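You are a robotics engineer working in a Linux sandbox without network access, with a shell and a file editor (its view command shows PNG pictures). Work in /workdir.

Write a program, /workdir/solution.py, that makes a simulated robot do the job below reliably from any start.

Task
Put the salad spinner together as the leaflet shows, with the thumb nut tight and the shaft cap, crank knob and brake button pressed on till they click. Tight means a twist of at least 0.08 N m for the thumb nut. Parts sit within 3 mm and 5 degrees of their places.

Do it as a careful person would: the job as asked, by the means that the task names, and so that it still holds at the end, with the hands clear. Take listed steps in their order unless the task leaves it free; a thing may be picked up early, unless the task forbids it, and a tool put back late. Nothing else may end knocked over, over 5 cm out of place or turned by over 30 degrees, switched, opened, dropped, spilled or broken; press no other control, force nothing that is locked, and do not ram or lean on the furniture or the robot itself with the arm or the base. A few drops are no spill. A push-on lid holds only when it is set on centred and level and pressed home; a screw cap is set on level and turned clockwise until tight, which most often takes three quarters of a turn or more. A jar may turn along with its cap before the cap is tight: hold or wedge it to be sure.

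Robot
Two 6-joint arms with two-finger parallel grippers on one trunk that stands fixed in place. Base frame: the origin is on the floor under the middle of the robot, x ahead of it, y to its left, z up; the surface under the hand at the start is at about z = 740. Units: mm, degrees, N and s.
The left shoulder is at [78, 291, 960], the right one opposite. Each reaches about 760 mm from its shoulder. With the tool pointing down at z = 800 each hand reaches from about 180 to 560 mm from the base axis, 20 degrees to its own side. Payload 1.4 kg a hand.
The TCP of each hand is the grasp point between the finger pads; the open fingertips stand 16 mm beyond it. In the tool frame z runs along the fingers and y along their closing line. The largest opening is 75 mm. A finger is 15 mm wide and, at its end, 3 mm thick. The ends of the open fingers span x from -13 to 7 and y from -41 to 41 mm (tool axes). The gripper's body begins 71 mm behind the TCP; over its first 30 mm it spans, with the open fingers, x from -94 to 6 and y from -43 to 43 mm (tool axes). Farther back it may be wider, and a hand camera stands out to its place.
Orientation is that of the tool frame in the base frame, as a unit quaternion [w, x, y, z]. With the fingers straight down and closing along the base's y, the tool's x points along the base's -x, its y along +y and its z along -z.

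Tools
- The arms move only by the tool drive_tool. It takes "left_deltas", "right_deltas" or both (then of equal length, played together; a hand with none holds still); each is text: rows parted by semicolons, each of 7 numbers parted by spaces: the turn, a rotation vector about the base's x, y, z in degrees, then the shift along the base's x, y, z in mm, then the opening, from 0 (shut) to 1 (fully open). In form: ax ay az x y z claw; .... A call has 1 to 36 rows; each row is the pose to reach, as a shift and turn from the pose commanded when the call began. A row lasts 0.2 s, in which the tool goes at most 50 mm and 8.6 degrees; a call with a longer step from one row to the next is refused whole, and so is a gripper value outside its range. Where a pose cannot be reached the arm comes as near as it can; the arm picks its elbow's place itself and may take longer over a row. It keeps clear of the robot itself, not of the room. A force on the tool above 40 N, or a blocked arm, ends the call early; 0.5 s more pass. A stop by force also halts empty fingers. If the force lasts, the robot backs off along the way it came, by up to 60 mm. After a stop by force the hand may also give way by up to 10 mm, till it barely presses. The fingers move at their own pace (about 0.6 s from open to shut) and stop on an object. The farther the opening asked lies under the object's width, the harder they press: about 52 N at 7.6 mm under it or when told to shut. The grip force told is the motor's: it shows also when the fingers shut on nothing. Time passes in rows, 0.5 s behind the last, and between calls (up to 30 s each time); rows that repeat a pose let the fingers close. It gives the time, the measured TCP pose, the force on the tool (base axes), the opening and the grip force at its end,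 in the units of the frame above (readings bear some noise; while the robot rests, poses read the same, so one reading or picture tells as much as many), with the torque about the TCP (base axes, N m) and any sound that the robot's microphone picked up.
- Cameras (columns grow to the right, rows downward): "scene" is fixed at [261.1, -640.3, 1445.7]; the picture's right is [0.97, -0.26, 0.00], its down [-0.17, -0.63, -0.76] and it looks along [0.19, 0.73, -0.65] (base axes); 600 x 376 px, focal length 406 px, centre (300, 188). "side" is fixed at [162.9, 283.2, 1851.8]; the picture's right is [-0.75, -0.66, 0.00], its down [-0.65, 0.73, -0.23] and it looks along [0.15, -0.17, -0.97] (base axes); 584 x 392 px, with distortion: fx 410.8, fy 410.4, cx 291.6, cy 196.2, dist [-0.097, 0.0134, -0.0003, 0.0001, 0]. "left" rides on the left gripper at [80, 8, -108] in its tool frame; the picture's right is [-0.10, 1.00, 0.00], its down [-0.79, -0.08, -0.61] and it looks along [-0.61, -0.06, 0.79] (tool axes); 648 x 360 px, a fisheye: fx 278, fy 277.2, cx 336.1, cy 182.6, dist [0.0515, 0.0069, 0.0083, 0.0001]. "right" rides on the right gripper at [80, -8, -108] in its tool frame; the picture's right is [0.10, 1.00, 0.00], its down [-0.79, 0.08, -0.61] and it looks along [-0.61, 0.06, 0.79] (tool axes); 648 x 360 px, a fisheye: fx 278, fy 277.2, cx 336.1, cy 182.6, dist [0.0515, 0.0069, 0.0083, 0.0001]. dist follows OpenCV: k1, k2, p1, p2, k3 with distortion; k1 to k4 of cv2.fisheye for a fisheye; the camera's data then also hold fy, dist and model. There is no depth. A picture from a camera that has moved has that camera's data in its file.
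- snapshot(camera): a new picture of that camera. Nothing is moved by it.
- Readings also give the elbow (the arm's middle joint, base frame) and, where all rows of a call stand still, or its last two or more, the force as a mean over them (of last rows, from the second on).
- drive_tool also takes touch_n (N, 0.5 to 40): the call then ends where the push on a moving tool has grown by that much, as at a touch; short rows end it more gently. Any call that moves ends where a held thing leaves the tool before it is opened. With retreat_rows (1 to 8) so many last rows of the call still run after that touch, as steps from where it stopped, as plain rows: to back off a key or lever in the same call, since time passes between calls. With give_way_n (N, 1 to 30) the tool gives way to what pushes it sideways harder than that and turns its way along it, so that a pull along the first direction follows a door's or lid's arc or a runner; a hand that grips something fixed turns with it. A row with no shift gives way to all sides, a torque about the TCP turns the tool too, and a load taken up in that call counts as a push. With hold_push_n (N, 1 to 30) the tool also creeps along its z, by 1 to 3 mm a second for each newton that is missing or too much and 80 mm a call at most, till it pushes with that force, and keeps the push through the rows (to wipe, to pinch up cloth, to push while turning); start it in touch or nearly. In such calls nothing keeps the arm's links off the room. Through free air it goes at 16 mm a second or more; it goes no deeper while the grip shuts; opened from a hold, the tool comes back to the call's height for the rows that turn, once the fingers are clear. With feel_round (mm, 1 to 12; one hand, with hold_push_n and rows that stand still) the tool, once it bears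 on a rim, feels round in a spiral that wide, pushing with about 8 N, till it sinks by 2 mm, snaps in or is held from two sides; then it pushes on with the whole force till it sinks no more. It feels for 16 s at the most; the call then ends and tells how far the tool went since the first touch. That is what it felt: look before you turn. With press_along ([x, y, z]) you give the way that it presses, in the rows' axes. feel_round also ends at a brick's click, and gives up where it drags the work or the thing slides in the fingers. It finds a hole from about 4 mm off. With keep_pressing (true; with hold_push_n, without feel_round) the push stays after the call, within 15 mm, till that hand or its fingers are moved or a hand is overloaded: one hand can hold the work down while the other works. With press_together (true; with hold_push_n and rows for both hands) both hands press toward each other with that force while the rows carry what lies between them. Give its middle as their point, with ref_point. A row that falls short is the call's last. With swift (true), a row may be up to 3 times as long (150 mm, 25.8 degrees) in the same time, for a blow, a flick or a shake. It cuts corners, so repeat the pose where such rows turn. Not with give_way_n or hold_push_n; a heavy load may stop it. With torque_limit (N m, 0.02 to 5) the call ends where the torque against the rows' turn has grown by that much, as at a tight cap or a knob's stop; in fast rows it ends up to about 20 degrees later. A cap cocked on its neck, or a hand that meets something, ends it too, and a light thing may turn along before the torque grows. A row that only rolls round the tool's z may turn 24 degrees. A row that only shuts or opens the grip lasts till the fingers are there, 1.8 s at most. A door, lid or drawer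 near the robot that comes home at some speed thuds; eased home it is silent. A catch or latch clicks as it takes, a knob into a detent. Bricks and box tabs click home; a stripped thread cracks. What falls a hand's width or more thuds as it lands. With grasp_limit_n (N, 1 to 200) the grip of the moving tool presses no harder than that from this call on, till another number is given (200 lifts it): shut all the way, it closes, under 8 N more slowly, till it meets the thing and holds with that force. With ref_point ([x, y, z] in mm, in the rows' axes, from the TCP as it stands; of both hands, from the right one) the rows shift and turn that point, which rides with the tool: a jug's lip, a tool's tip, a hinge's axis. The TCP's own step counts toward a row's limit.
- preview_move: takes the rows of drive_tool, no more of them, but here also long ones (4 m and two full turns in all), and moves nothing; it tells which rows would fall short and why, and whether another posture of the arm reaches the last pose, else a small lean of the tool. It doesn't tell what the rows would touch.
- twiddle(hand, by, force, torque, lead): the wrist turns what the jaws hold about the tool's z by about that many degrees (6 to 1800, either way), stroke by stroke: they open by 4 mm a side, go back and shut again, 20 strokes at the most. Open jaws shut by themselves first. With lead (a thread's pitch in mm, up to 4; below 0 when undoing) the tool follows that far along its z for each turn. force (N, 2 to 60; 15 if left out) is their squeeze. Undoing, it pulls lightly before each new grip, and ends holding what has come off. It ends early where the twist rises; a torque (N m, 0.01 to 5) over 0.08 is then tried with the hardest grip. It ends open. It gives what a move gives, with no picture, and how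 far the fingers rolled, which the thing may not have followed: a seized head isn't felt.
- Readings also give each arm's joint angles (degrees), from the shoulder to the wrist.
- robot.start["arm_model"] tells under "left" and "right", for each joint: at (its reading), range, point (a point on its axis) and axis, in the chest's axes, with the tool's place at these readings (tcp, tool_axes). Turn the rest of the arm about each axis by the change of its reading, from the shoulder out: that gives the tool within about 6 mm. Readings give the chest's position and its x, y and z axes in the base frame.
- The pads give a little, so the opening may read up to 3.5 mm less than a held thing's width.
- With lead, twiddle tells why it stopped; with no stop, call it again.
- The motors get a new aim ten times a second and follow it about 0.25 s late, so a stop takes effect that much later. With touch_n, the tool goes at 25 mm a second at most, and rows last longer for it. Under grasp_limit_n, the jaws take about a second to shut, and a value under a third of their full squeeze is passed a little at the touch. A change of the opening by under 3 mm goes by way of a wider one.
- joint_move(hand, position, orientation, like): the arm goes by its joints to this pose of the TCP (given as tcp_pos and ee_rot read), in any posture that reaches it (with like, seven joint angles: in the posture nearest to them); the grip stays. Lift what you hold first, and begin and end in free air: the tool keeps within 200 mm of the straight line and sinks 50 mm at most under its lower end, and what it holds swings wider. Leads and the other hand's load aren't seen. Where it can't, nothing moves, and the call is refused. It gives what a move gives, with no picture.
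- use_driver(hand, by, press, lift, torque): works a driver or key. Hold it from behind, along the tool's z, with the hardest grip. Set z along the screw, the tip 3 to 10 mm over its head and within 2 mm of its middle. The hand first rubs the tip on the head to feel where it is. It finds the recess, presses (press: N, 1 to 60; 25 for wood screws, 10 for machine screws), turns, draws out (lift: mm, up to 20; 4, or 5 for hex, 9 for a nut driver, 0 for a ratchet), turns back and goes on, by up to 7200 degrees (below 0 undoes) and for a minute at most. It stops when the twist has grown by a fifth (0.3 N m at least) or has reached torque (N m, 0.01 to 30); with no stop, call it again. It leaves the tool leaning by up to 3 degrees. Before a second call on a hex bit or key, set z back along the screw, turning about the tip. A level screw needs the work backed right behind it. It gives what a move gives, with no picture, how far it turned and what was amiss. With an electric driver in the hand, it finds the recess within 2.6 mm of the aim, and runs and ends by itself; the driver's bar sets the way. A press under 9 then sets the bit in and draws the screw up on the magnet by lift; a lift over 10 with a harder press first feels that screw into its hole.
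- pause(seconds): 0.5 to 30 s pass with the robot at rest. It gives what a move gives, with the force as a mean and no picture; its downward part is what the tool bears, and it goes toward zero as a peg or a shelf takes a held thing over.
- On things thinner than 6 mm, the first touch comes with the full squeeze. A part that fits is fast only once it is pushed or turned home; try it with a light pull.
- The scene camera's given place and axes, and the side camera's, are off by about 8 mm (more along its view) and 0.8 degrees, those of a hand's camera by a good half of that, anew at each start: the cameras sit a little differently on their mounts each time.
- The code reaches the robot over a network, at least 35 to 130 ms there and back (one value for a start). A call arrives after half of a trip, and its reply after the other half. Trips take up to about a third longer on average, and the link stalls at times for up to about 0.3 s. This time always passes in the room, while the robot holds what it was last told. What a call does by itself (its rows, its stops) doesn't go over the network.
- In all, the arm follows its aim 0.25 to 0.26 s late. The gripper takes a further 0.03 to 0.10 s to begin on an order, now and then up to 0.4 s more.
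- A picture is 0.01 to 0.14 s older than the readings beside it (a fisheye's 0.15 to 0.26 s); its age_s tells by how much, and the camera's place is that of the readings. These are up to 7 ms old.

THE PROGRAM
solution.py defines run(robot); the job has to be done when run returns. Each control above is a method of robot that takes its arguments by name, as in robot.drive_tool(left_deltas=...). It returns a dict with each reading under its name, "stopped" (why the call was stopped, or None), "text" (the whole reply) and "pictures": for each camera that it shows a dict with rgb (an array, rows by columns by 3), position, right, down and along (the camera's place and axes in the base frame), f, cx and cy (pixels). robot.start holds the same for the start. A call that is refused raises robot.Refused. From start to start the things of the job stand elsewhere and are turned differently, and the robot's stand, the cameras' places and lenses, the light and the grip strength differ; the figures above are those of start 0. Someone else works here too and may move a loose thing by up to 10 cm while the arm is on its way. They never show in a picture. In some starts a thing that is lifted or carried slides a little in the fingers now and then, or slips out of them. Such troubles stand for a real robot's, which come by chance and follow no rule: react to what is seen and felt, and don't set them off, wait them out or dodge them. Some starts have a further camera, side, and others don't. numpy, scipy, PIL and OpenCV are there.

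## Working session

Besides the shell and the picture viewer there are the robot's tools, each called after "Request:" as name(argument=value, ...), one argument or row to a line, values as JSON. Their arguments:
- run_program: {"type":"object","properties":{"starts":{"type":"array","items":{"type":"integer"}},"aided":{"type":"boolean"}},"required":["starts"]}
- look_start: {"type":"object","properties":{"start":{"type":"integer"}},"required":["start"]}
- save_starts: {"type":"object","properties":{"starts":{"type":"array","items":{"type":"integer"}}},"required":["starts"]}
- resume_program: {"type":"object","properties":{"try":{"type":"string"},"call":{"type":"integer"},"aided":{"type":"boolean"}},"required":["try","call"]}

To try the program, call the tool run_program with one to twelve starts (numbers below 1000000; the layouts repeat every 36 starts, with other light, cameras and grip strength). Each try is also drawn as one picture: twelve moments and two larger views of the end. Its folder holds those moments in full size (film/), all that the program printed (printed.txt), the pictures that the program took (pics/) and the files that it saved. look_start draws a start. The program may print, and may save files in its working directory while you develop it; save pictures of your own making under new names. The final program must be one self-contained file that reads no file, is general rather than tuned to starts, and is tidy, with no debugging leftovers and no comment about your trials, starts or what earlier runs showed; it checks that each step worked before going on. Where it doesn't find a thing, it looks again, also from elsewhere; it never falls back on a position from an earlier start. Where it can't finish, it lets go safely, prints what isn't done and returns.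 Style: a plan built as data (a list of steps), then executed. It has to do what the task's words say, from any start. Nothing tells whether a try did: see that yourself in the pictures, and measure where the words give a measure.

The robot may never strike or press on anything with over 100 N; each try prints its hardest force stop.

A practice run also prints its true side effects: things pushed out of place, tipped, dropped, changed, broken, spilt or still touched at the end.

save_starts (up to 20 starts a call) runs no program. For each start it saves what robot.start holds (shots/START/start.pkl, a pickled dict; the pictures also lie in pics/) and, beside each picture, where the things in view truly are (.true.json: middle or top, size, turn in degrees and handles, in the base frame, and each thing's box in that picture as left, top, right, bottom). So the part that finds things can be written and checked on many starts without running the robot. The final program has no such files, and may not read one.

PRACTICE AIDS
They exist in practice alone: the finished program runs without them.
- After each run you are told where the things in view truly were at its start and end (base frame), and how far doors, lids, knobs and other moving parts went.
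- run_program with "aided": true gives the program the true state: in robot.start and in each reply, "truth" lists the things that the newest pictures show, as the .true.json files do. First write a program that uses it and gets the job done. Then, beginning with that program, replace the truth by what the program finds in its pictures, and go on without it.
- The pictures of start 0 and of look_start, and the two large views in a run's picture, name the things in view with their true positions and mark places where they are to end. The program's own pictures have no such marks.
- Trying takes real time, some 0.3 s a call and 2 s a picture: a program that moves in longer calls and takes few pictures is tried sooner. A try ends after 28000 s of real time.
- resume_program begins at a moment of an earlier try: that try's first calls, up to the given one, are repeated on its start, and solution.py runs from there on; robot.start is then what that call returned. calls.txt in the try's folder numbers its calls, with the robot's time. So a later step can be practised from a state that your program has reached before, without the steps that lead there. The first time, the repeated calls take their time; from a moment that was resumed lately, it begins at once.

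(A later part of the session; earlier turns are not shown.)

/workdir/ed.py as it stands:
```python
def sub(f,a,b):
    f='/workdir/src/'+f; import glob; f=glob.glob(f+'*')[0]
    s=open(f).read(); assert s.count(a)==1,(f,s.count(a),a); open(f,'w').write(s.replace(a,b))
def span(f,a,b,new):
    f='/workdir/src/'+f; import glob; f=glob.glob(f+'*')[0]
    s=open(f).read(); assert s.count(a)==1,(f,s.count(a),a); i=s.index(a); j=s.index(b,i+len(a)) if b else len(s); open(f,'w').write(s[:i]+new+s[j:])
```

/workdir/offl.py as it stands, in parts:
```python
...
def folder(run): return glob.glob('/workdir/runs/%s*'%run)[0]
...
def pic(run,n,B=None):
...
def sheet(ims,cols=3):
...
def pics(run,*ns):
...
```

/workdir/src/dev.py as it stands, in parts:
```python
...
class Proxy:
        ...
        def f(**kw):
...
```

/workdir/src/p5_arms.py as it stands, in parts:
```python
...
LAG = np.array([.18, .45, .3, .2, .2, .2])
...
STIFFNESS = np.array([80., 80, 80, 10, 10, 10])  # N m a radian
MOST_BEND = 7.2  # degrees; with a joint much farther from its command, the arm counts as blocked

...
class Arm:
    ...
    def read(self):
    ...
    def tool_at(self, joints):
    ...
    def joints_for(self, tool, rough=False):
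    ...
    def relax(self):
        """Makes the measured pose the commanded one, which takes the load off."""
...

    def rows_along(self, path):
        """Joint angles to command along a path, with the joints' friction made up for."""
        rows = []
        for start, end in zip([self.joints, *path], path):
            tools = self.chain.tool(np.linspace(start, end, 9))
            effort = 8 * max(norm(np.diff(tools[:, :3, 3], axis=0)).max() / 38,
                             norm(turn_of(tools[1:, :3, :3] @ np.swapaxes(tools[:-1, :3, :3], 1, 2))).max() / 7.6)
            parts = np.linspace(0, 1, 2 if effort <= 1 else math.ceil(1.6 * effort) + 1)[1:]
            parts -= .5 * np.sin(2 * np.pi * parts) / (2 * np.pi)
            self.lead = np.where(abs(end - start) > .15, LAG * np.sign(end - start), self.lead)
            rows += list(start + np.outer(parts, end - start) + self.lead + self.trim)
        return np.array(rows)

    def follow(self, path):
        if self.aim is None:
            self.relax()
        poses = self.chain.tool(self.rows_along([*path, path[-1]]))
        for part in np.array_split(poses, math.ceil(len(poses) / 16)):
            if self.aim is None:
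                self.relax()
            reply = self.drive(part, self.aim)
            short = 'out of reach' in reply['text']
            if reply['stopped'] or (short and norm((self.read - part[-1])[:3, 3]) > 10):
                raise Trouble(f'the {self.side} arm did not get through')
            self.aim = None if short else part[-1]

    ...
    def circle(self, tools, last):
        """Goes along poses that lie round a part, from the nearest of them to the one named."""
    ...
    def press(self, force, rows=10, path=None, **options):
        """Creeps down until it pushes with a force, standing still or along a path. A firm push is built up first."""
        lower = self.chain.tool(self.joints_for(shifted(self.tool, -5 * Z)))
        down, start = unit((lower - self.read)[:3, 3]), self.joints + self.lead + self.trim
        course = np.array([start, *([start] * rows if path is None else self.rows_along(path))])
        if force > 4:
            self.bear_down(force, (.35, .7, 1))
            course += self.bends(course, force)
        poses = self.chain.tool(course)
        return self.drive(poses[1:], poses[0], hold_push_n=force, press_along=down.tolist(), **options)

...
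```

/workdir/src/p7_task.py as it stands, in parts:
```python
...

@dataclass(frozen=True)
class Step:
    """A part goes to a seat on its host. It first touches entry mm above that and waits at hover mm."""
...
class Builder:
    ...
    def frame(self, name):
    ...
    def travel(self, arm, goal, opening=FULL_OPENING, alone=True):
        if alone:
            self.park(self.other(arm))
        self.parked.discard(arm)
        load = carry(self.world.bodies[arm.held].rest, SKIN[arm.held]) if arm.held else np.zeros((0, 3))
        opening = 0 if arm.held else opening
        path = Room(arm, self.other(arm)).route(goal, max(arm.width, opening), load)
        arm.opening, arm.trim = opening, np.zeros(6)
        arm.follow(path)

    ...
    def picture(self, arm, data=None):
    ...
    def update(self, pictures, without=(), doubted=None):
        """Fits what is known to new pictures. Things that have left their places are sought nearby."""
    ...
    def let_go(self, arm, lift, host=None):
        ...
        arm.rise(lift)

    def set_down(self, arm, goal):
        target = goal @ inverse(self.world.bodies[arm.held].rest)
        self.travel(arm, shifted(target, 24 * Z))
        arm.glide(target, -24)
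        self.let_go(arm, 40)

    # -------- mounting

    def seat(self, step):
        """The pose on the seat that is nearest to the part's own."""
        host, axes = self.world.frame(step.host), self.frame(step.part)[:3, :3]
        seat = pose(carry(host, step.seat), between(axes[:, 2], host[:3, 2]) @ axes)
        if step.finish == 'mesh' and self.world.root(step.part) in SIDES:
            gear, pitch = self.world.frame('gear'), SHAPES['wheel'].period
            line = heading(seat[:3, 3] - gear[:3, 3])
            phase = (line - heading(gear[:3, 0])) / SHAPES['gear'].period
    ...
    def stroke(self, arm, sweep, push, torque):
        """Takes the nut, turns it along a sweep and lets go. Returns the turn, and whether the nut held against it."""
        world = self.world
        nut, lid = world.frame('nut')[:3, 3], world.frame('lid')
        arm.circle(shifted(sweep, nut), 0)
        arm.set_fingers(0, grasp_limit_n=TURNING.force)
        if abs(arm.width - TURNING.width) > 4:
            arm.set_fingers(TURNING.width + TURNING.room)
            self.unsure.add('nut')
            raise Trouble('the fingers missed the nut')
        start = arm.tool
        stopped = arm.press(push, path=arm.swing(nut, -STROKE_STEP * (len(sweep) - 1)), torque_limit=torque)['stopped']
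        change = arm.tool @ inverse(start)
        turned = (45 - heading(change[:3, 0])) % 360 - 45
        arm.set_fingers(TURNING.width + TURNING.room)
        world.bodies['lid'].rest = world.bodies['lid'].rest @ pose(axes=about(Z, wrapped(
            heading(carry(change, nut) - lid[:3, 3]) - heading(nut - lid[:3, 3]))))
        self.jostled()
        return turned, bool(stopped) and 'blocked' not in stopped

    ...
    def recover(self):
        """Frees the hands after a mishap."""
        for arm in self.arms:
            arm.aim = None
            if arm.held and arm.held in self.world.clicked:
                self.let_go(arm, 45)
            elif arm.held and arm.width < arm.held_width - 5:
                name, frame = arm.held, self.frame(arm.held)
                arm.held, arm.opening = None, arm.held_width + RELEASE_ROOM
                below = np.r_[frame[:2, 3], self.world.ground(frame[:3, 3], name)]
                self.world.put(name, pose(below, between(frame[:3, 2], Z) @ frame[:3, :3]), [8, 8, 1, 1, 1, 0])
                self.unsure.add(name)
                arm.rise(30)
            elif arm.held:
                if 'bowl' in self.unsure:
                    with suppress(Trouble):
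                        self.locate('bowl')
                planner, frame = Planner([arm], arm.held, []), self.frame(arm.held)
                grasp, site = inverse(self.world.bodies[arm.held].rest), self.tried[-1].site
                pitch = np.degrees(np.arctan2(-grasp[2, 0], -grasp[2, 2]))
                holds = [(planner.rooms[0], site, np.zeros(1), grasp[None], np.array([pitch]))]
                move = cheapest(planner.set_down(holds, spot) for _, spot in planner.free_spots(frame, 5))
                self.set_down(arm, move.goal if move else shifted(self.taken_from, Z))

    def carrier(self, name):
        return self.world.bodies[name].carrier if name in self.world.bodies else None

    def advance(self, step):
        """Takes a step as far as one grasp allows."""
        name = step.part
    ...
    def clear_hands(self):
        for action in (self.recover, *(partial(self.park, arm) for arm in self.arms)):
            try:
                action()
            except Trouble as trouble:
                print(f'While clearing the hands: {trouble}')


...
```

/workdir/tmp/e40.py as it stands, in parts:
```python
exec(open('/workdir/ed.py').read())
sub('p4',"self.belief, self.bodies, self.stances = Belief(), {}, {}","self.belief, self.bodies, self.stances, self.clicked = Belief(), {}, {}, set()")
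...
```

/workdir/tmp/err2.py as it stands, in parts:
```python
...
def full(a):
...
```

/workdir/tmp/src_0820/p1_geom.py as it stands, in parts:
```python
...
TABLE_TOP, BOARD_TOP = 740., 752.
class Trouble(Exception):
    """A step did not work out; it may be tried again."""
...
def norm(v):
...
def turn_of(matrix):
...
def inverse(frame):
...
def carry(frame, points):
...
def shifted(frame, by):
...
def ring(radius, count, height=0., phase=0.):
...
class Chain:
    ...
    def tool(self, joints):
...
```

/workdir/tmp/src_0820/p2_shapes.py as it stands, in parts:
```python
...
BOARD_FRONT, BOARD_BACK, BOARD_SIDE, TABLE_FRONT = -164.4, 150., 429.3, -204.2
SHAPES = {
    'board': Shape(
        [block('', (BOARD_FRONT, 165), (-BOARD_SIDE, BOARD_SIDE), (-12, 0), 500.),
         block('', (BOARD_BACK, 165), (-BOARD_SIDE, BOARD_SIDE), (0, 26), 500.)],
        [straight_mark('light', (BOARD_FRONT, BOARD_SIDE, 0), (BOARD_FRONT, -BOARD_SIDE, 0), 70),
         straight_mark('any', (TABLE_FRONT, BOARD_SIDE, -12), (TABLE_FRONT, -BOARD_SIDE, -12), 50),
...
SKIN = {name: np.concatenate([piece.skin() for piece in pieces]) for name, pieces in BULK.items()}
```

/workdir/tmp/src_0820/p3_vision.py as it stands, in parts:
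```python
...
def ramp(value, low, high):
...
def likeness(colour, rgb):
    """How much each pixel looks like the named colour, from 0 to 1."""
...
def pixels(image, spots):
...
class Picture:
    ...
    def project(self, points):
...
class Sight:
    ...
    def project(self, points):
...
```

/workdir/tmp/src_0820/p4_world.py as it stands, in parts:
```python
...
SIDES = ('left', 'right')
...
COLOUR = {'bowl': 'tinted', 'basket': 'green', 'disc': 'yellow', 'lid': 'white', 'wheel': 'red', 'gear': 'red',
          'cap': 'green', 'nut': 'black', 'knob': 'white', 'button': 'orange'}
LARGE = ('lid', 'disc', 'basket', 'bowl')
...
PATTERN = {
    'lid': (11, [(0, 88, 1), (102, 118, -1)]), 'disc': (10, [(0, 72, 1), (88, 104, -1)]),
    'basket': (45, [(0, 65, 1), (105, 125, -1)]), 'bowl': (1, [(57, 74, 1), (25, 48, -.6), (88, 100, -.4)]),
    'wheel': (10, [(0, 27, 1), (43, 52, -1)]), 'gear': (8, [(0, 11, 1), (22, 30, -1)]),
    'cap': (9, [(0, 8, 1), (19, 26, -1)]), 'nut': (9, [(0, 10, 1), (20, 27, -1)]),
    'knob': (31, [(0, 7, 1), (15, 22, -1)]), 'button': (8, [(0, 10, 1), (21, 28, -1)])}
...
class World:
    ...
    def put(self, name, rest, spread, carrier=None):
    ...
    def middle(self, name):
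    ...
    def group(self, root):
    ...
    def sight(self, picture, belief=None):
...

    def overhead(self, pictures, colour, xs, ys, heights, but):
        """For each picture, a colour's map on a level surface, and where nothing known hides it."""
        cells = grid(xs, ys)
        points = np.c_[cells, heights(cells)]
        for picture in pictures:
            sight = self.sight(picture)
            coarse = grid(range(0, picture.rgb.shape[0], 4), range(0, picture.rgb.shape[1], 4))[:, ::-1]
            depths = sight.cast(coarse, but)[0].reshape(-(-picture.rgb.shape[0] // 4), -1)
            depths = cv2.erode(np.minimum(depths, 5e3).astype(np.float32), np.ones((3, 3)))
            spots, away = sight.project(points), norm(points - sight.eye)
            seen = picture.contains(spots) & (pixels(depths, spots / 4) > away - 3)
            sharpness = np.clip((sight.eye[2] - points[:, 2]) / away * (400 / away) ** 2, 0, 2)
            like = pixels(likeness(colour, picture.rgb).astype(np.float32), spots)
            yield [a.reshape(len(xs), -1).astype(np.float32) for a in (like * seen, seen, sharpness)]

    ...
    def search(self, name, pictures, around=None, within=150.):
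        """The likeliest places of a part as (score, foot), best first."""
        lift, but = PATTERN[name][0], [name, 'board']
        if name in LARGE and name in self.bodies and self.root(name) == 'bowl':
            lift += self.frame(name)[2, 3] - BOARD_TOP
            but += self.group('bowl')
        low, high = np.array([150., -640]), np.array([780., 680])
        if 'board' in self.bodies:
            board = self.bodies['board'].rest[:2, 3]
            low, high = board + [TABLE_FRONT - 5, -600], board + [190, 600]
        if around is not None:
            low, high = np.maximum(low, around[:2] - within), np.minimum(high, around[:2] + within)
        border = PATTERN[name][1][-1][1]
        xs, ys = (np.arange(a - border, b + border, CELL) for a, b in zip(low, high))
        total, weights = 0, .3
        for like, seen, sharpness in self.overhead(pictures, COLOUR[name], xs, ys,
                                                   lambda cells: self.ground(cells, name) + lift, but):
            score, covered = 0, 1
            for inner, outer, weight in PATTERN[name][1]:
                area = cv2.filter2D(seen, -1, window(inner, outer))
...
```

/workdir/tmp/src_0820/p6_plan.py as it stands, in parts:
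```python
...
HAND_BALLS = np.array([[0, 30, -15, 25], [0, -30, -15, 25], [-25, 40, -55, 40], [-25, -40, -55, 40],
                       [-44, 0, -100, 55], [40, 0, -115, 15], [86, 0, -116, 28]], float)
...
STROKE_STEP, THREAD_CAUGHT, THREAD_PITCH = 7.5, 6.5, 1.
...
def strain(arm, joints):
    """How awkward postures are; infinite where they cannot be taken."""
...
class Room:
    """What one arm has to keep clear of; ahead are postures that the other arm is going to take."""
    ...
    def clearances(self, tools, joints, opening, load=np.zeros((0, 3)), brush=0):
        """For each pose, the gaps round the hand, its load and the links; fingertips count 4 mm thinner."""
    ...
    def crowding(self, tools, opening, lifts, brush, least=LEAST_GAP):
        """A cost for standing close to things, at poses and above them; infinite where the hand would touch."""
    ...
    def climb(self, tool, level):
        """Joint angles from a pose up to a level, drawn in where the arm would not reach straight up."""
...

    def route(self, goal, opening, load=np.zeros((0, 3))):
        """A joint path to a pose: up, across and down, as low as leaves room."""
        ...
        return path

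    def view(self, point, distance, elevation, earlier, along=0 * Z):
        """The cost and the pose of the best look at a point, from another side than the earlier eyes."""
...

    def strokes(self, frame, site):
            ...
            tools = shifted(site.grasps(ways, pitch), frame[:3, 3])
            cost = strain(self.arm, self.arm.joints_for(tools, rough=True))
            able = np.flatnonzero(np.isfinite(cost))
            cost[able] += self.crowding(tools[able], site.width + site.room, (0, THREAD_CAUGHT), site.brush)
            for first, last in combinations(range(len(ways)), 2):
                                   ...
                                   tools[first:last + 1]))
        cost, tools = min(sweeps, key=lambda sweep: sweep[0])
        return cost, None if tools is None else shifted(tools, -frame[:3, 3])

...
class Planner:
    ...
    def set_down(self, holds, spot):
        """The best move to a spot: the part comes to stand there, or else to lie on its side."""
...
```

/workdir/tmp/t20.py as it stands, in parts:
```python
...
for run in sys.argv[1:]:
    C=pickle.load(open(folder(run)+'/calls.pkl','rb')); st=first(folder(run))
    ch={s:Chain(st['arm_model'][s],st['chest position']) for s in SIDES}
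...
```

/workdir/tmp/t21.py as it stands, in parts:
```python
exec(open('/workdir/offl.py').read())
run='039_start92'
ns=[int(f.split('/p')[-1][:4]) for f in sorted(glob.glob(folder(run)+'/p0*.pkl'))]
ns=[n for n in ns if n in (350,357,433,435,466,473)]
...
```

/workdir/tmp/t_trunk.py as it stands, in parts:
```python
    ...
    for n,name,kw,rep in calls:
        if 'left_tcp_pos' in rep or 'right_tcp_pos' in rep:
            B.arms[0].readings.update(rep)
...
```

View /workdir/tmp/v.png

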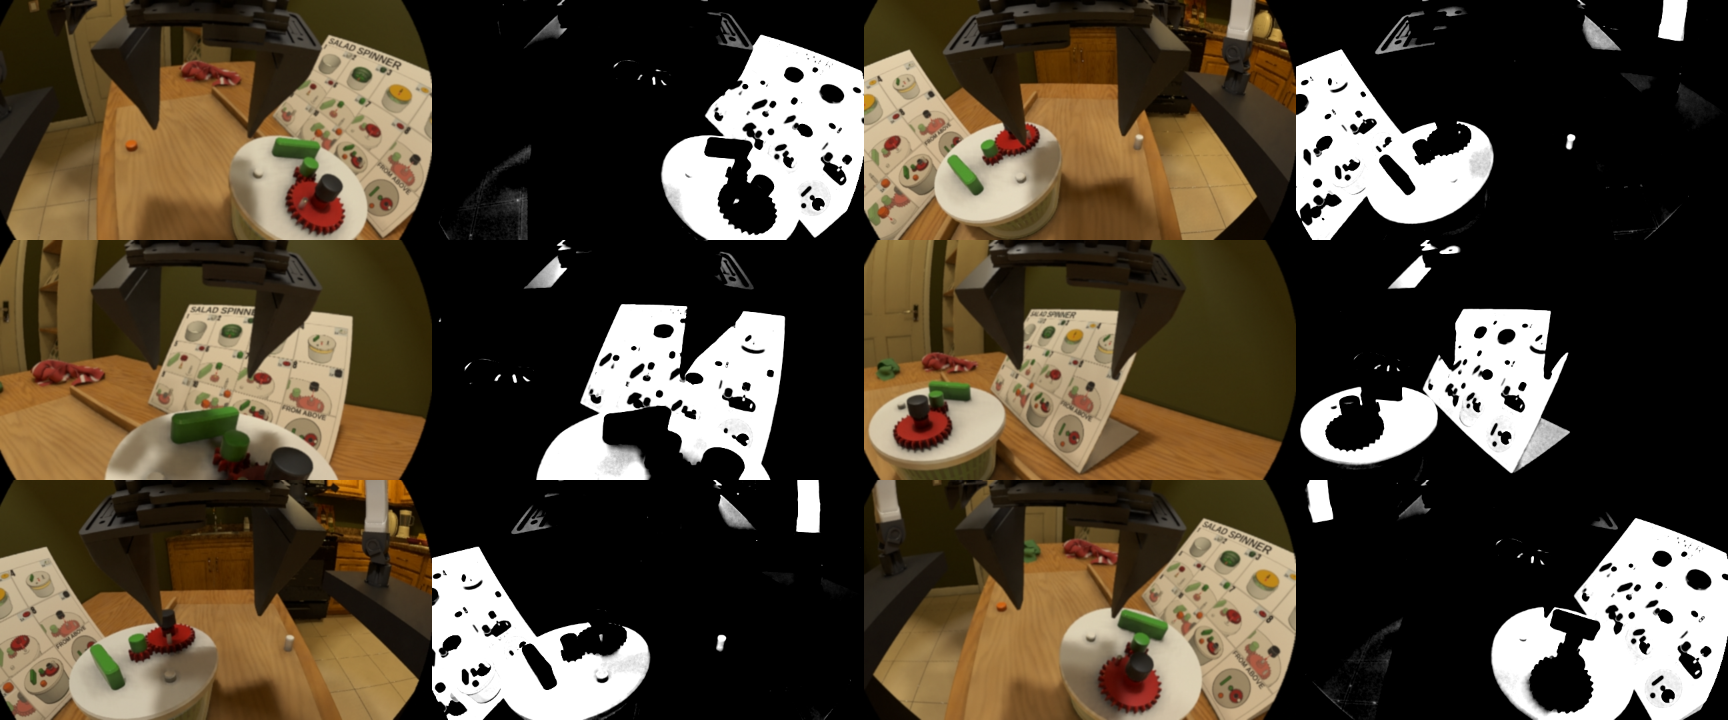

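```bash
cd /workdir; cat > tmp/e41.py <<'EOF'
exec(open('/workdir/ed.py').read())
# ---- search
sub('p4',"def overhead(self, pictures, colour, xs, ys, heights, but):\n        \"\"\"For each picture, a colour's map on a level surface, and where nothing known hides it.\"\"\"",
 "def overhead(self, pictures, colours, xs, ys, heights, but):\n        \"\"\"For each picture, a map of colours on a level surface, and where nothing known hides it.\"\"\"")
sub('p4',"like = pixels(likeness(colour, picture.rgb).astype(np.float32), spots)","like = pixels(np.max([likeness(colour, picture.rgb) for colour in colours], 0).astype(np.float32), spots)")
span('p4',"        lift, but = PATTERN[name][0], [name, 'board']","        if around is not None:","""        lift, colours, but = PATTERN[name][0], [COLOUR[name]], [name, 'board']
        low, high = np.array([150., -640]), np.array([780., 680])
        if 'board' in self.bodies:
            board = self.bodies['board'].rest[:2, 3]
            low, high = board + [TABLE_FRONT - 5, -600], board + [190 - SHAPES[name].radius * (name in LARGE), 600]
        if name in LARGE and name in self.group('bowl'):
            lift += self.frame(name)[2, 3] - BOARD_TOP
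            but += self.group('bowl')
            colours += ['red'] * ('gear' in but)
            low[1], high[1] = low[1] + 250, high[1] - 250
""")
sub('p4',"in self.overhead(pictures, COLOUR[name], xs, ys,\n","in self.overhead(pictures, colours, xs, ys,\n")
# ---- pace
sub('p5',"MOST_BEND = 7.2","TRAVEL_PACE, FINE_PACE = 10., 4.5  # degrees a row; faster, the shoulder, the elbow and the wrist overshoot\nMOST_BEND = 7.2")
span('p5',"    def rows_along(self, path):","        for part in np.array_split(poses",'''    def rows_along(self, start, path, pace):
        """Joint angles to command from a start along a path, with the joints' friction made up for."""
        rows = [start]
        for last, goal in zip([self.joints, *path], path):
            self.lead = np.where(abs(goal - last) > .15, LAG * np.sign(goal - last), self.lead)
            way = goal + self.lead + self.trim - rows[-1]
            tools = self.chain.tool(rows[-1] + np.outer(np.linspace(0, 1, 9), way))
            effort = max(abs(way[:4]).max() / pace, 8 * norm(np.diff(tools[:, :3, 3], axis=0)).max() / 38,
                         8 * norm(turn_of(tools[1:, :3, :3] @ np.swapaxes(tools[:-1, :3, :3], 1, 2))).max() / 8.2)
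            parts = np.linspace(0, 1, 2 if effort <= 1 else math.ceil(1.6 * effort) + 1)[1:]
            if effort > 2:
                parts -= .5 * np.sin(2 * np.pi * parts) / (2 * np.pi)
            else:
                parts = np.linspace(0, 1, max(math.ceil(effort), 1) + 1)[1:]
            rows += list(rows[-1] + np.outer(parts, way))
        return np.array(rows[1:])

    def follow(self, path, pace=FINE_PACE):
        if self.aim is None:
            self.relax()
        poses = self.chain.tool(self.rows_along(self.chain.joints(self.aim), [*path, path[-1]], pace))
''')
sub('p5',"""            parts = np.linspace(0, 1, 2 if effort <= 1 else math.ceil(1.6 * effort) + 1)[1:]
            if effort > 2:
                parts -= .5 * np.sin(2 * np.pi * parts) / (2 * np.pi)
            else:
                parts = np.linspace(0, 1, max(math.ceil(effort), 1) + 1)[1:]
""","""            easing = .5 * (effort > 2)
            parts = np.linspace(0, 1, int((1 + easing) * effort) + 2)[1:]
            parts -= easing * np.sin(2 * np.pi * parts) / (2 * np.pi)
""")
sub('p5',"else self.rows_along(path))])","else self.rows_along(start, path, 1.4 * FINE_PACE)[:36])])")
sub('p7',"        arm.opening, arm.trim = opening, np.zeros(6)\n        arm.follow(path)","        arm.opening, arm.trim = opening, np.zeros(6)\n        arm.follow(path, TRAVEL_PACE)")
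# ---- sweeps keep off the stretched elbow
span('p6',"            cost = strain(self.arm, self.arm.joints_for(tools, rough=True))\n            able = np.flatnonzero(np.isfinite(cost))\n            cost[able] += self.crowding(tools[able], site.width + site.room, (0, THREAD","        cost, tools = min(sweeps",'''            joints = self.arm.joints_for(tools)
            cost, stretch = strain(self.arm, joints) + pitch / 15, 6 * ramp(-joints[:, 2], -50, -25)
            able = np.flatnonzero(np.isfinite(cost))
            cost[able] += self.crowding(tools[able], site.width + site.room, (0, THREAD_CAUGHT), site.brush)
            for first, last in combinations(range(len(ways)), 2):
                some, turn = slice(first, last + 1), (last - first) * STROKE_STEP
                if 30 <= turn <= 195:
                    sweeps.append((cost[some].mean() + stretch[some].max() + 2e3 / turn, tools[some]))
'''.replace('turn =','span =').replace('<= turn <=','<= span <=').replace('/ turn','/ span'))
# ---- routes with a sidestep
span('p6',"    def route(self, goal, opening","    def view(",'''    def way_over(self, goal, opening, load, out=0 * Z, back=0 * Z):
        """The room to spare and the joint path to a pose: up, across and down, as low as leaves room.

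        Out and back are steps aside at its ends.
        """
        start, ways = self.arm.tool, []
        for level in range(int(min(start[2, 3], goal[2, 3])), 1060, 30):
            path = [*[self.arm.joints] * bool(out.any()), *self.climb(shifted(start, out), level),
                    *self.climb(shifted(goal, back), level)[::-1], *[self.arm.joints_for(goal)] * bool(back.any())]
            joints = np.concatenate([np.linspace(a, b, 2 + int(abs(b - a).max() / 1.5)) for a, b in zip(path, path[1:])])
            tools = self.arm.tool_at(joints)
            gaps = self.clearances(tools, joints, opening, load).min(1)
            gone = np.r_[0, np.cumsum(norm(np.diff(carry(tools, HAND_BALLS[:, :3]), axis=0)).max(1))]
            wanted = np.minimum.reduce([np.full(len(gaps), 25.)] + [
                gap - 2 + .3 * np.maximum(way - 25, 0) for gap, way in ((gaps[0], gone), (gaps[-1], gone[-1] - gone))])
            if (gaps >= wanted).all():
                return np.inf, path[1:]
            ways.append(((gaps - np.minimum(wanted, 10)).min(), path[1:]))
        return max(ways, key=lambda way: way[0])

    def route(self, goal, opening, load):
        """A joint path to a pose, if need be round something that overhangs one of its ends."""
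        for steps in ([{}], *([{end: step} for step in ring(24, 8)] for end in ('out', 'back'))):
            spare, path = max((self.way_over(goal, opening, load, **step) for step in steps), key=lambda way: way[0])
            if spare > -3:
                return path
        raise Trouble(f'no free way for the {self.arm.side} arm')

''')
# ---- the hand must be at the nut before it shuts; last resort for a held part
sub('p7',"""        arm.circle(shifted(sweep, nut), 0)
""","""        arm.circle(shifted(sweep, nut), 0)
        if norm(arm.tool[:3, 3] - nut - sweep[0, :3, 3]) > 9:
            raise Trouble('the hand does not get to the nut')
""")
sub('p7',"""                self.set_down(arm, move.goal if move else shifted(self.taken_from, Z))
""","""                try:
                    self.set_down(arm, move.goal if move else shifted(self.taken_from, Z))
                except Slip:
                    raise
                except Trouble:
                    self.lower(arm)
""")
sub('p7',"""    # -------- mounting
""",'''    def lower(self, arm):
        """Sets a held part down right where it is."""
        for _ in range(4):
            if arm.held and arm.press(2, rows=30)[arm.side + '_contact_force'][2] > 1:
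                break
        self.let_go(arm, 30)

    # -------- mounting
''')
EOF
python3 tmp/e41.py; grep -n "def strokes" -A18 src/p6_plan.py; grep -n "def ring" -A5 src/p1_geom.py; cat dry.py | head -60
```

```text
203:    def strokes(self, frame, site):
204-        """The best sweep of the hand round a part, clockwise: its cost and its grasps."""
205-        ways, sweeps = np.arange(135, -136, -STROKE_STEP) + self.arm.outward(frame[:3, 3]), [(np.inf, None)]
206-        for pitch in PITCHES[PITCHES >= 0]:
207-            tools = shifted(site.grasps(ways, pitch), frame[:3, 3])
208-            joints = self.arm.joints_for(tools)
209-            cost, stretch = strain(self.arm, joints) + pitch / 15, 6 * ramp(-joints[:, 2], -50, -25)
210-            able = np.flatnonzero(np.isfinite(cost))
211-            cost[able] += self.crowding(tools[able], site.width + site.room, (0, THREAD_CAUGHT), site.brush)
212-            for first, last in combinations(range(len(ways)), 2):
213-                some, span = slice(first, last + 1), (last - first) * STROKE_STEP
214-                if 30 <= span <= 195:
215-                    sweeps.append((cost[some].mean() + stretch[some].max() + 2e3 / span, tools[some]))
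216-        cost, tools = min(sweeps, key=lambda sweep: sweep[0])
217-        return cost, None if tools is None else shifted(tools, -frame[:3, 3])
218-
219-    def grasps(self, name, frame, site, flips):
220-        """The grasps on a part at a pose that this arm can take: costs, grasps and their pitches."""
221-        ways, pitches = grid(site.ways, np.arange(-180, 180, 7.5) if flips else PITCHES).T
96:def ring(radius, count, height=0., phase=0.):
97-    angle = (np.arange(count) + phase) * 2 * np.pi / count
98-    return np.c_[radius * np.cos(angle), radius * np.sin(angle), np.full(count, float(height))]
99-
100-
101-def grid(*ranges):
exec(open('/workdir/offl.py').read())
import json
def setup(k):
    r=Fake(); r.start=pickle.load(open('/workdir/shots/%d/start.pkl'%k,'rb')); B=Builder(r); W=B.world; T={}
    for f in glob.glob('/workdir/shots/%d/pics/*.true.json'%k):
        d=json.load(open(f))
        for t in (d if isinstance(d,list) else d['things']): T[t['name']]=t
    if 'spinner bowl' not in T: T['spinner bowl']=dict(centre=np.array(T['spinner basket']['centre'])-[15,205,0],yaw=0)
    T['spinner board']=dict(centre=np.array(T['spinner bowl']['centre'])-[45,0,0],yaw=0)
    for n,full in FULL.items():
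        if full not in T: print('missing',n); continue
        t=T[full]; c=np.array(t['centre'],float)
        if n=='board': W.put(n,pose([c[0],c[1],752]),[1]*6); continue
        ax=about(Z,180)@about(Y,t.get('tilt',0))@about(Z,t['yaw']-180); c=c if n!='bowl' else np.r_[c[:2],752+47.7]
        W.put(n,pose(c-ax[:,2]*SHAPES[n].height/2,ax),[1]*6)
    for s in SIDES: W.belief.mean[W.belief.at[s,'sag']]=0
    return B,W
def dry(k):
    B,W=setup(k); out=['%2d bowl %s'%(k,W.frame('bowl')[:2,3].round())]
    for step in PLAN:
        txt=step.part+':'
        for i in range(4):
            try: m,last=B.choose_move(step)
            except Trouble as t: txt+='FAIL'; break
            T=m.goal@m.grasp
            txt+='%s%s%.0f'%(m.arm.side[0].upper() if last else m.arm.side[0],'*%d*'%m.site.cost if m.site.cost else '',m.cost)+('/%.0f'%tilt_of(-T[:3,2]) if last else '>')
            if last: break
            W.put(step.part,pose(np.r_[m.goal[:2,3],752],between(m.goal[:3,2],Z)@m.goal[:3,:3]) if tilt_of(m.goal[:3,2])<45 else m.goal,[1]*6)
        else: txt+='LOOP'
        W.put(step.part,inverse(W.frame(step.host))@m.goal if last else pose(step.seat),[1]*6,step.host)
        if step.part=='lid': txt+='(st%.0f)'%min(norm((carry(W.frame('lid'),[*STUD,0])-a.chain.base)[:2]) for a in B.arms)
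        if step.part=='nut':
            c,sw,a=min(((*Room(arm,without=['nut']).strokes(B.seat(step),TURNING),arm) for arm in B.arms),key=lambda o:o[0])
            txt+='(%s)'%('NONE' if sw is None else '%d/%.0f'%((len(sw)-1)*STROKE_STEP,tilt_of(-sw[0,:3,2])))
        out.append(txt)
    print(' '.join(out),flush=True)
if __name__=='__main__':
    for k in sys.argv[1:]: dry(int(k))
```

```bash
cd /workdir; cat > tmp/e42.py <<'EOF'
exec(open('/workdir/ed.py').read())
span('p7',"                try:\n                    self.set_down(arm, move.goal if move","    def carrier(",'''                try:
                    self.set_down(arm, move.goal if move else shifted(self.taken_from, Z))
                except NoWay:
                    self.lower(arm)

''')
span('p7',"    def lower(self, arm):","    # -------- mounting",'''    def lower(self, arm):
        """Sets down what the hand holds, right where it is."""
        while arm.held:
            height = arm.tool[2, 3]
            arm.press(2, rows=30)
            if height - arm.tool[2, 3] < 60:
                self.let_go(arm, 30)

''')
sub('p7',"for action in (self.recover, *(partial(self.park, arm) for arm in self.arms)):","for action in (self.recover, *(partial(act, arm) for act in (self.lower, self.park) for arm in self.arms)):")
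sub('p6',"        raise Trouble(f'no free way for the {self.arm.side} arm')","        raise NoWay(f'no free way for the {self.arm.side} arm')")
sub('p6',"@dataclass(frozen=True)\nclass Site:",'class NoWay(Trouble):\n    """Something stands in the way of every route."""\n\n\n@dataclass(frozen=True)\nclass Site:')
EOF
python3 tmp/e42.py; cat > tmp/t22.py <<'EOF'
exec(open('/workdir/offl.py').read())
run='039_start92'
for ns in [(345,),(350,),(357,),(350,357),(433,),(435,),(466,),(473,),(440,442,444,446,448,452,454,456,458,460),(466,473,480)]:
    B,P=pics(run,*ns); W=B.world
    print(ns,[(round(float(s),2),f[:2].round()) for s,f in W.search('lid',P,W.middle('lid') if len(ns)<4 else None)[:2]])
# route out from under the lid
run='039_start100'; B,p=pic(run,146); W=B.world; C=pickle.load(open(folder(run)+'/calls.pkl','rb')); arm=B.arms[1]
for n,name,kw,r in C:
    if 'time' in r: arm.readings.update(r)
W.put('gear',inverse(arm.tool)@shifted(W.frame('gear'),31*Z),[1]*6,'right'); arm.held='gear'
load=carry(W.bodies['gear'].rest,SKIN['gear']); goal=shifted(arm.tool,np.array([98,8,130.]))
t=time.time(); print(Room(arm,B.arms[0]).way_over(goal,28,load)[0]); path=Room(arm,B.arms[0]).route(goal,28,load); print(time.time()-t,arm.tool[:3,3],arm.tool_at(np.array(path))[:,:3,3])
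# row limits
rng=np.random.default_rng(0); worst=np.zeros(2); 
for i in range(1500):
    j=np.array([20,40,85,40,90,0])+rng.uniform(-1,1,6)*[50,25,50,40,30,80]; s=10**rng.uniform(-.5,1.5)
    arm.readings['right_tcp_pos']=arm.chain.tool(j)[:3,3]; arm.readings['right_ee_rot']=np.roll(Rotation.from_matrix(arm.chain.tool(j)[:3,:3]).as_quat(),1)
    arm.trim=rng.uniform(-1.5,1.5,6); st=j+rng.normal(size=6)
    rows=arm.rows_along(st,list(j+np.cumsum(rng.normal(size=(3,6))*s,0)),TRAVEL_PACE); T=arm.chain.tool(np.r_[st[None],rows])
    worst=np.maximum(worst,[norm(np.diff(T[:,:3,3],axis=0)).max(),norm(turn_of(T[1:,:3,:3]@np.swapaxes(T[:-1,:3,:3],1,2))).max()])
print('worst step',worst.round(2).tolist())
EOF
python3 tmp/t22.py; cat dryall.sh; nproc
```

```text
(345,) [(0.39, array([535., -23.])), (0.09, array([586., 100.]))]
(350,) [(0.32, array([508.,   4.])), (0.06, array([ 544., -110.]))]
(357,) [(0.49, array([568., -29.])), (0.04, array([511.,  76.]))]
(350, 357) [(0.4, array([565., -26.])), (0.06, array([511.,  79.]))]
(433,) [(0.2, array([523.,   4.])), (0.04, array([586., -98.]))]
(435,) [(0.31, array([547., -71.])), (0.02, array([523.,  46.]))]
(466,) [(0.48, array([563., -38.])), (0.05, array([503.,  64.]))]
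(473,) [(0.36, array([545., -32.])), (0.05, array([527.,  85.]))]
(440, 442, 444, 446, 448, 452, 454, 456, 458, 460) [(0.55, array([562., -31.])), (0.05, array([586.,  86.]))]
(466, 473, 480) [(0.42, array([557., -35.])), (0.09, array([ 503., -140.]))]
-12.488570562447725
1.8409252166748047 [483.    8.1 799.6] [[458.9   8.  799.6]
 [458.9   8.  821.9]
 [458.9   8.  844.3]
 [458.9   8.  866.6]
 [458.9   8.  889. ]
 [580.9  16.1 929.6]]
worst step [37.86, 8.17]
cd /workdir; python3 dry.py 32 6 26 21 28 $(seq 0 5) $(seq 7 14) > tmp/dry1.txt 2>&1 & python3 dry.py $(seq 15 20) 22 23 24 25 27 29 30 31 33 34 35 > tmp/dry2.txt 2>&1; wait; cat tmp/dry1.txt tmp/dry2.txt | grep -E "FAIL|LOOP|NONE|>|\*|rror"
2
```

```bash
cd /workdir; grep -n "checkpoint button" -A62 runs/039_start85/log.txt | grep -v "settled\|update" | cut -c1-200 | sed 's/  */ /g'; grep "checkpoint\|END" runs/039_start85/log.txt; grep "stroke " runs/039_start85/log.txt | tail -4 | cut -c1-170
```

```text
284:[482 1853s] == checkpoint button call 482
287-[489 1873s] choose button 0.82 lead 0.37
288-[489 1873s] hole button 2 2.34 axis [0. 0. 1.]
289-[489 1873s] located button E[ 285.9 -266.9 759.5] y-0 t0.1 
290-[489 1873s] move button left last cost 4.68 site (0, 0, 7.5) pick [67. 69. 46. 32. 83. -7.] pitch 31 goal [481. 55. 850.] [29. 30. 94. 22. 85. -4.] pitch 31 tilt 0 yaw 42
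292-[496 1897s] hole button 3 2.39 axis [0. 0.01 1. ]
294-[501 1911s] fingers 0 25.00 tool [ 285.2 -264.3 772.8]
295-[502 1913s] took button E[ 288.1 -268.9 797.3] y0 t0.9 w 25.00
296-[506 1933s] watch 2 [431.2 -77.3 944.9] [ 21. 13. 107. 22. 54. -34.]
298-[508 1937s] in hand button E[477.7 57.5 922.7] y42 t2.7 miss [-2.6 2. 65.8] | lid E[442.1 9.6 860.2] y140 t0.3 
301-[515 1959s] in hand button E[481.6 58.1 872.4] y42 t2.0 miss [ 1. 2.5 15.5] | lid E[442.1 9.5 860.2] y140 t0.3 
304-[523 1985s] in hand button E[480.1 55.7 873.1] y42 t1.4 miss [-0.4 0.3 16.2] | lid E[442. 9.4 860.3] y140 t0.3 
305-[525 1995s] press 3 {} off [ 1.8 -1. 1.5] F [1.5, 0.1, 4.2] w 24.60 
306-[527 2011s] press 14 {'ff': 1} off [1.6 0.1 1. ] F [2.5, -0.7, 1.1] w 24.50 
307-[528 2025s] press 19 {'ff': 1} off [0.8 0.5 0.5] F [1.5, -0.6, 1.4] w 24.50 
308-[529 2039s] press 26 {'ff': 1} off [1.4 1.5 0.2] F [3.3, -2.0, 2.8] w 24.50 
310-[532 2051s] in hand button E[479.7 56.6 871.4] y43 t0.6 miss [-0.8 1.5 14.4] | lid E[441.8 9.3 860.3] y140 t0.2 
313-[539 2085s] in hand button E[481. 56.3 872.3] y43 t1.1 miss [ 0.6 1.2 15.3] | lid E[441.8 9.2 860.3] y140 t0.2 
315-[542 2103s] press 3 {} off [ 1. -1.1 1.3] F [0.4, 0.4, 3.8] w 24.50 
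316-[544 2120s] press 14 {'ff': 1} off [1.1 0.4 0.7] F [1.3, -0.3, 1.3] w 24.50 
317-[545 2136s] press 19 {'ff': 1} off [0.8 1. 0.3] F [-2.0, 1.3, 0.8] w 24.50 
318-[546 2150s] press 26 {'ff': 1} off [1.1 1.4 0.3] F [-0.1, 0.0, 2.4] w 24.50 
320-[549 2160s] in hand button E[480.5 55.2 872.3] y43 t0.6 miss [-0.1 0.5 15.2] | lid E[441.9 9. 860.3] y140 t0.2 
323-[554 2183s] in hand button E[480.6 55.3 872.6] y43 t0.9 miss [ 0.1 0.5 15.5] | lid E[441.9 9. 860.3] y140 t0.2 
325-[557 2200s] press 3 {} off [ 1.1 -0.5 1.3] F [-0.2, 0.9, 4.1] w 24.50 
326-[559 2218s] press 14 {'ff': 1} off [1.1 1.2 1. ] F [3.4, -2.2, 1.2] w 24.50 
327-[560 2233s] press 19 {'ff': 1} off [1. 1.6 0.5] F [-1.0, -0.6, 2.7] w 24.50 
328-[561 2247s] press 26 {'ff': 1} off [0.8 1.2 0. ] F [-2.6, 1.2, 1.4] w 24.50 
329-[562 2251s] TROUBLE the button does not go on
332-[575 2296s] choose button 0.79 lead 0.38
333-[575 2296s] hole button 2 1.89 axis [ 0. -0. 1.]
334-[575 2296s] located button E[263.6 -64.3 760.1] y0 t0.2 
335-[575 2297s] move button right last cost 3.93 site (0, 0, 7.5) pick [ 45. 20. 135. 8. 73. -39.] pitch 24 goal [481. 55. 850.] [41. 56. 47. 52. 89. 1.] pitch 24 tilt 0 yaw -47
337-[583 2323s] hole button 3 1.80 axis [ 0. -0. 1.]
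339-[587 2332s] fingers 0 24.70 tool [262.5 -67.3 772.2]
340-[588 2335s] took button E[263.2 -61.4 797.1] y0 t0.4 w 24.70
341-[592 2355s] watch 2 [379.6 154.9 948.7] [ 15. -13. 135. 10. 65. -21.]
343-[594 2359s] in hand button E[476. 52.5 921. ] y-47 t2.0 miss [-4.2 -2.2 64.1] | lid E[442.3 8.5 860.3] y140 t0.3 
346-[598 2373s] in hand button E[482.2 53.4 874.4] y-48 t0.2 miss [ 1.7 -1.1 17.4] | lid E[442.2 8.3 860.3] y140 t0.2 
[25 63s] == checkpoint basket call 25
[55 136s] == checkpoint disc call 55
[84 212s] == checkpoint lid call 84
[115 311s] == checkpoint gear call 115
[196 578s] == checkpoint cap call 196
[238 725s] == checkpoint wheel call 238
[274 845s] == checkpoint nut call 274
[310 962s] == checkpoint tighten call 310
[423 1646s] == checkpoint knob call 423
[482 1853s] == checkpoint button call 482
[616 2452s] END pics 132 cpu 111.91
[397 1510s]   stroke 194.69 False above 1.54 nut E[406.6  38.4 881.1] y179 t0.3  lid E[442.9  11.  859.9] y143 t0.6  T [0.0, -0.04]
[405 1563s]   stroke 194.95 False above 1.02 nut E[406.2  38.4 880.5] y180 t0.4  lid E[442.7  11.2 859.9] y143 t0.6  T [0.03, -0.01]
[413 1603s]   stroke 21.95 True above 0.32 nut E[406.2  38.6 879.9] y-180 t0.3  lid E[442.9  11.8 859.9] y144 t0.6  T [0.04, -0.02]
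[420 1638s]   stroke 26.69 True above -0.02 nut E[406.8  38.6 879.5] y177 t0.5  lid E[441.9   9.7 860. ] y140 t0.5  T [-0.02, -0.01]
```

```bash
cd /workdir; (./dryall.sh > tmp/dry.txt 2>&1 &) ; grep -n "checkpoint button" -A80 runs/039_start85/log.txt | grep -v "settled\|update" | cut -c1-200 | sed 's/  */ /g' | tail -9; cat > tmp/t23.py <<'EOF'
exec(open('/workdir/offl.py').read())
run='039_start85'
ns=[int(f.split('/p')[-1][:4]) for f in sorted(glob.glob(folder(run)+'/p0*.pkl'))]
print([n for n in ns if n>505]); ims=[]
sel=[n for n in ns if n in (522,523,531,532)]+[n for n in ns if 596<=n<=606][-2:]
for n in sel:
    B,p=pic(run,n); c=carry(B.frame('button'),7*Z); S=B.world.sight(p)
    u,v=S.project(c[None])[0]; im=cv2.getRectSubPix(p.rgb.clip(0,255).astype(np.uint8),(100,80),(float(u),float(v)))
    ims.append((255*(cv2.resize(im,None,fx=5,fy=5,interpolation=cv2.INTER_CUBIC)/255)**.6).astype(np.uint8)[::-1,::-1])
    b=B.world.bodies['button']; arm=B.arms[SIDES.index(b.carrier)]
    tips=carry(inverse(b.rest),np.array([[6.27,0,15],[-5.4,0,15]])); print(n,p.side,b.carrier,'tips above base',tips[:,2].round(1),'x',tips[:,:2].round(1).tolist())
sheet(ims,3)
EOF
python3 tmp/t23.py
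```

```text
346-[598 2373s] in hand button E[482.2 53.4 874.4] y-48 t0.2 miss [ 1.7 -1.1 17.4] | lid E[442.2 8.3 860.3] y140 t0.2 
349-[601 2382s] in hand button E[480.5 54.2 873.2] y-48 t0.3 miss [-0. -0.1 16.2] | lid E[442.2 8.2 860.3] y140 t0.2 
350-[603 2397s] press 3 {} off [0.3 1.1 1.4] F [2.3, 1.0, 3.3] w 24.70 
351-[605 2414s] reply ['heard: snap']
352-[605 2414s] press 14 {'ff': 1} off [ 0.8 -1.1 0.8] F [5.2, 3.0, 2.2] w 24.70 
354-[609 2427s] choose button 0.72 lead 0.72
355-[609 2428s] checked lid button E[480.2 54.2 857.2] y-48 t0.2 
356-[609 2428s] clearing
357-[616 2452s] END pics 132 cpu 111.91
[507, 508, 514, 515, 522, 523, 531, 532, 538, 539, 548, 549, 553, 554, 572, 575, 583, 593, 594, 597, 598, 600, 601, 608, 609]
522 left left tips above base [1.8 7.1] x [[0.2, -0.2], [3.1, -10.2]]
523 right left tips above base [1.8 7.1] x [[0.2, -0.2], [3.1, -10.2]]
531 left left tips above base [1.8 6.9] x [[0.1, -0.1], [3.0, -10.2]]
532 right left tips above base [1.8 6.9] x [[0.1, -0.1], [3.0, -10.2]]
600 right right tips above base [2.7 7. ] x [[0.1, -4.8], [0.1, 6.0]]
601 left right tips above base [2.7 7. ] x [[0.1, -4.8], [0.1, 6.0]]
```

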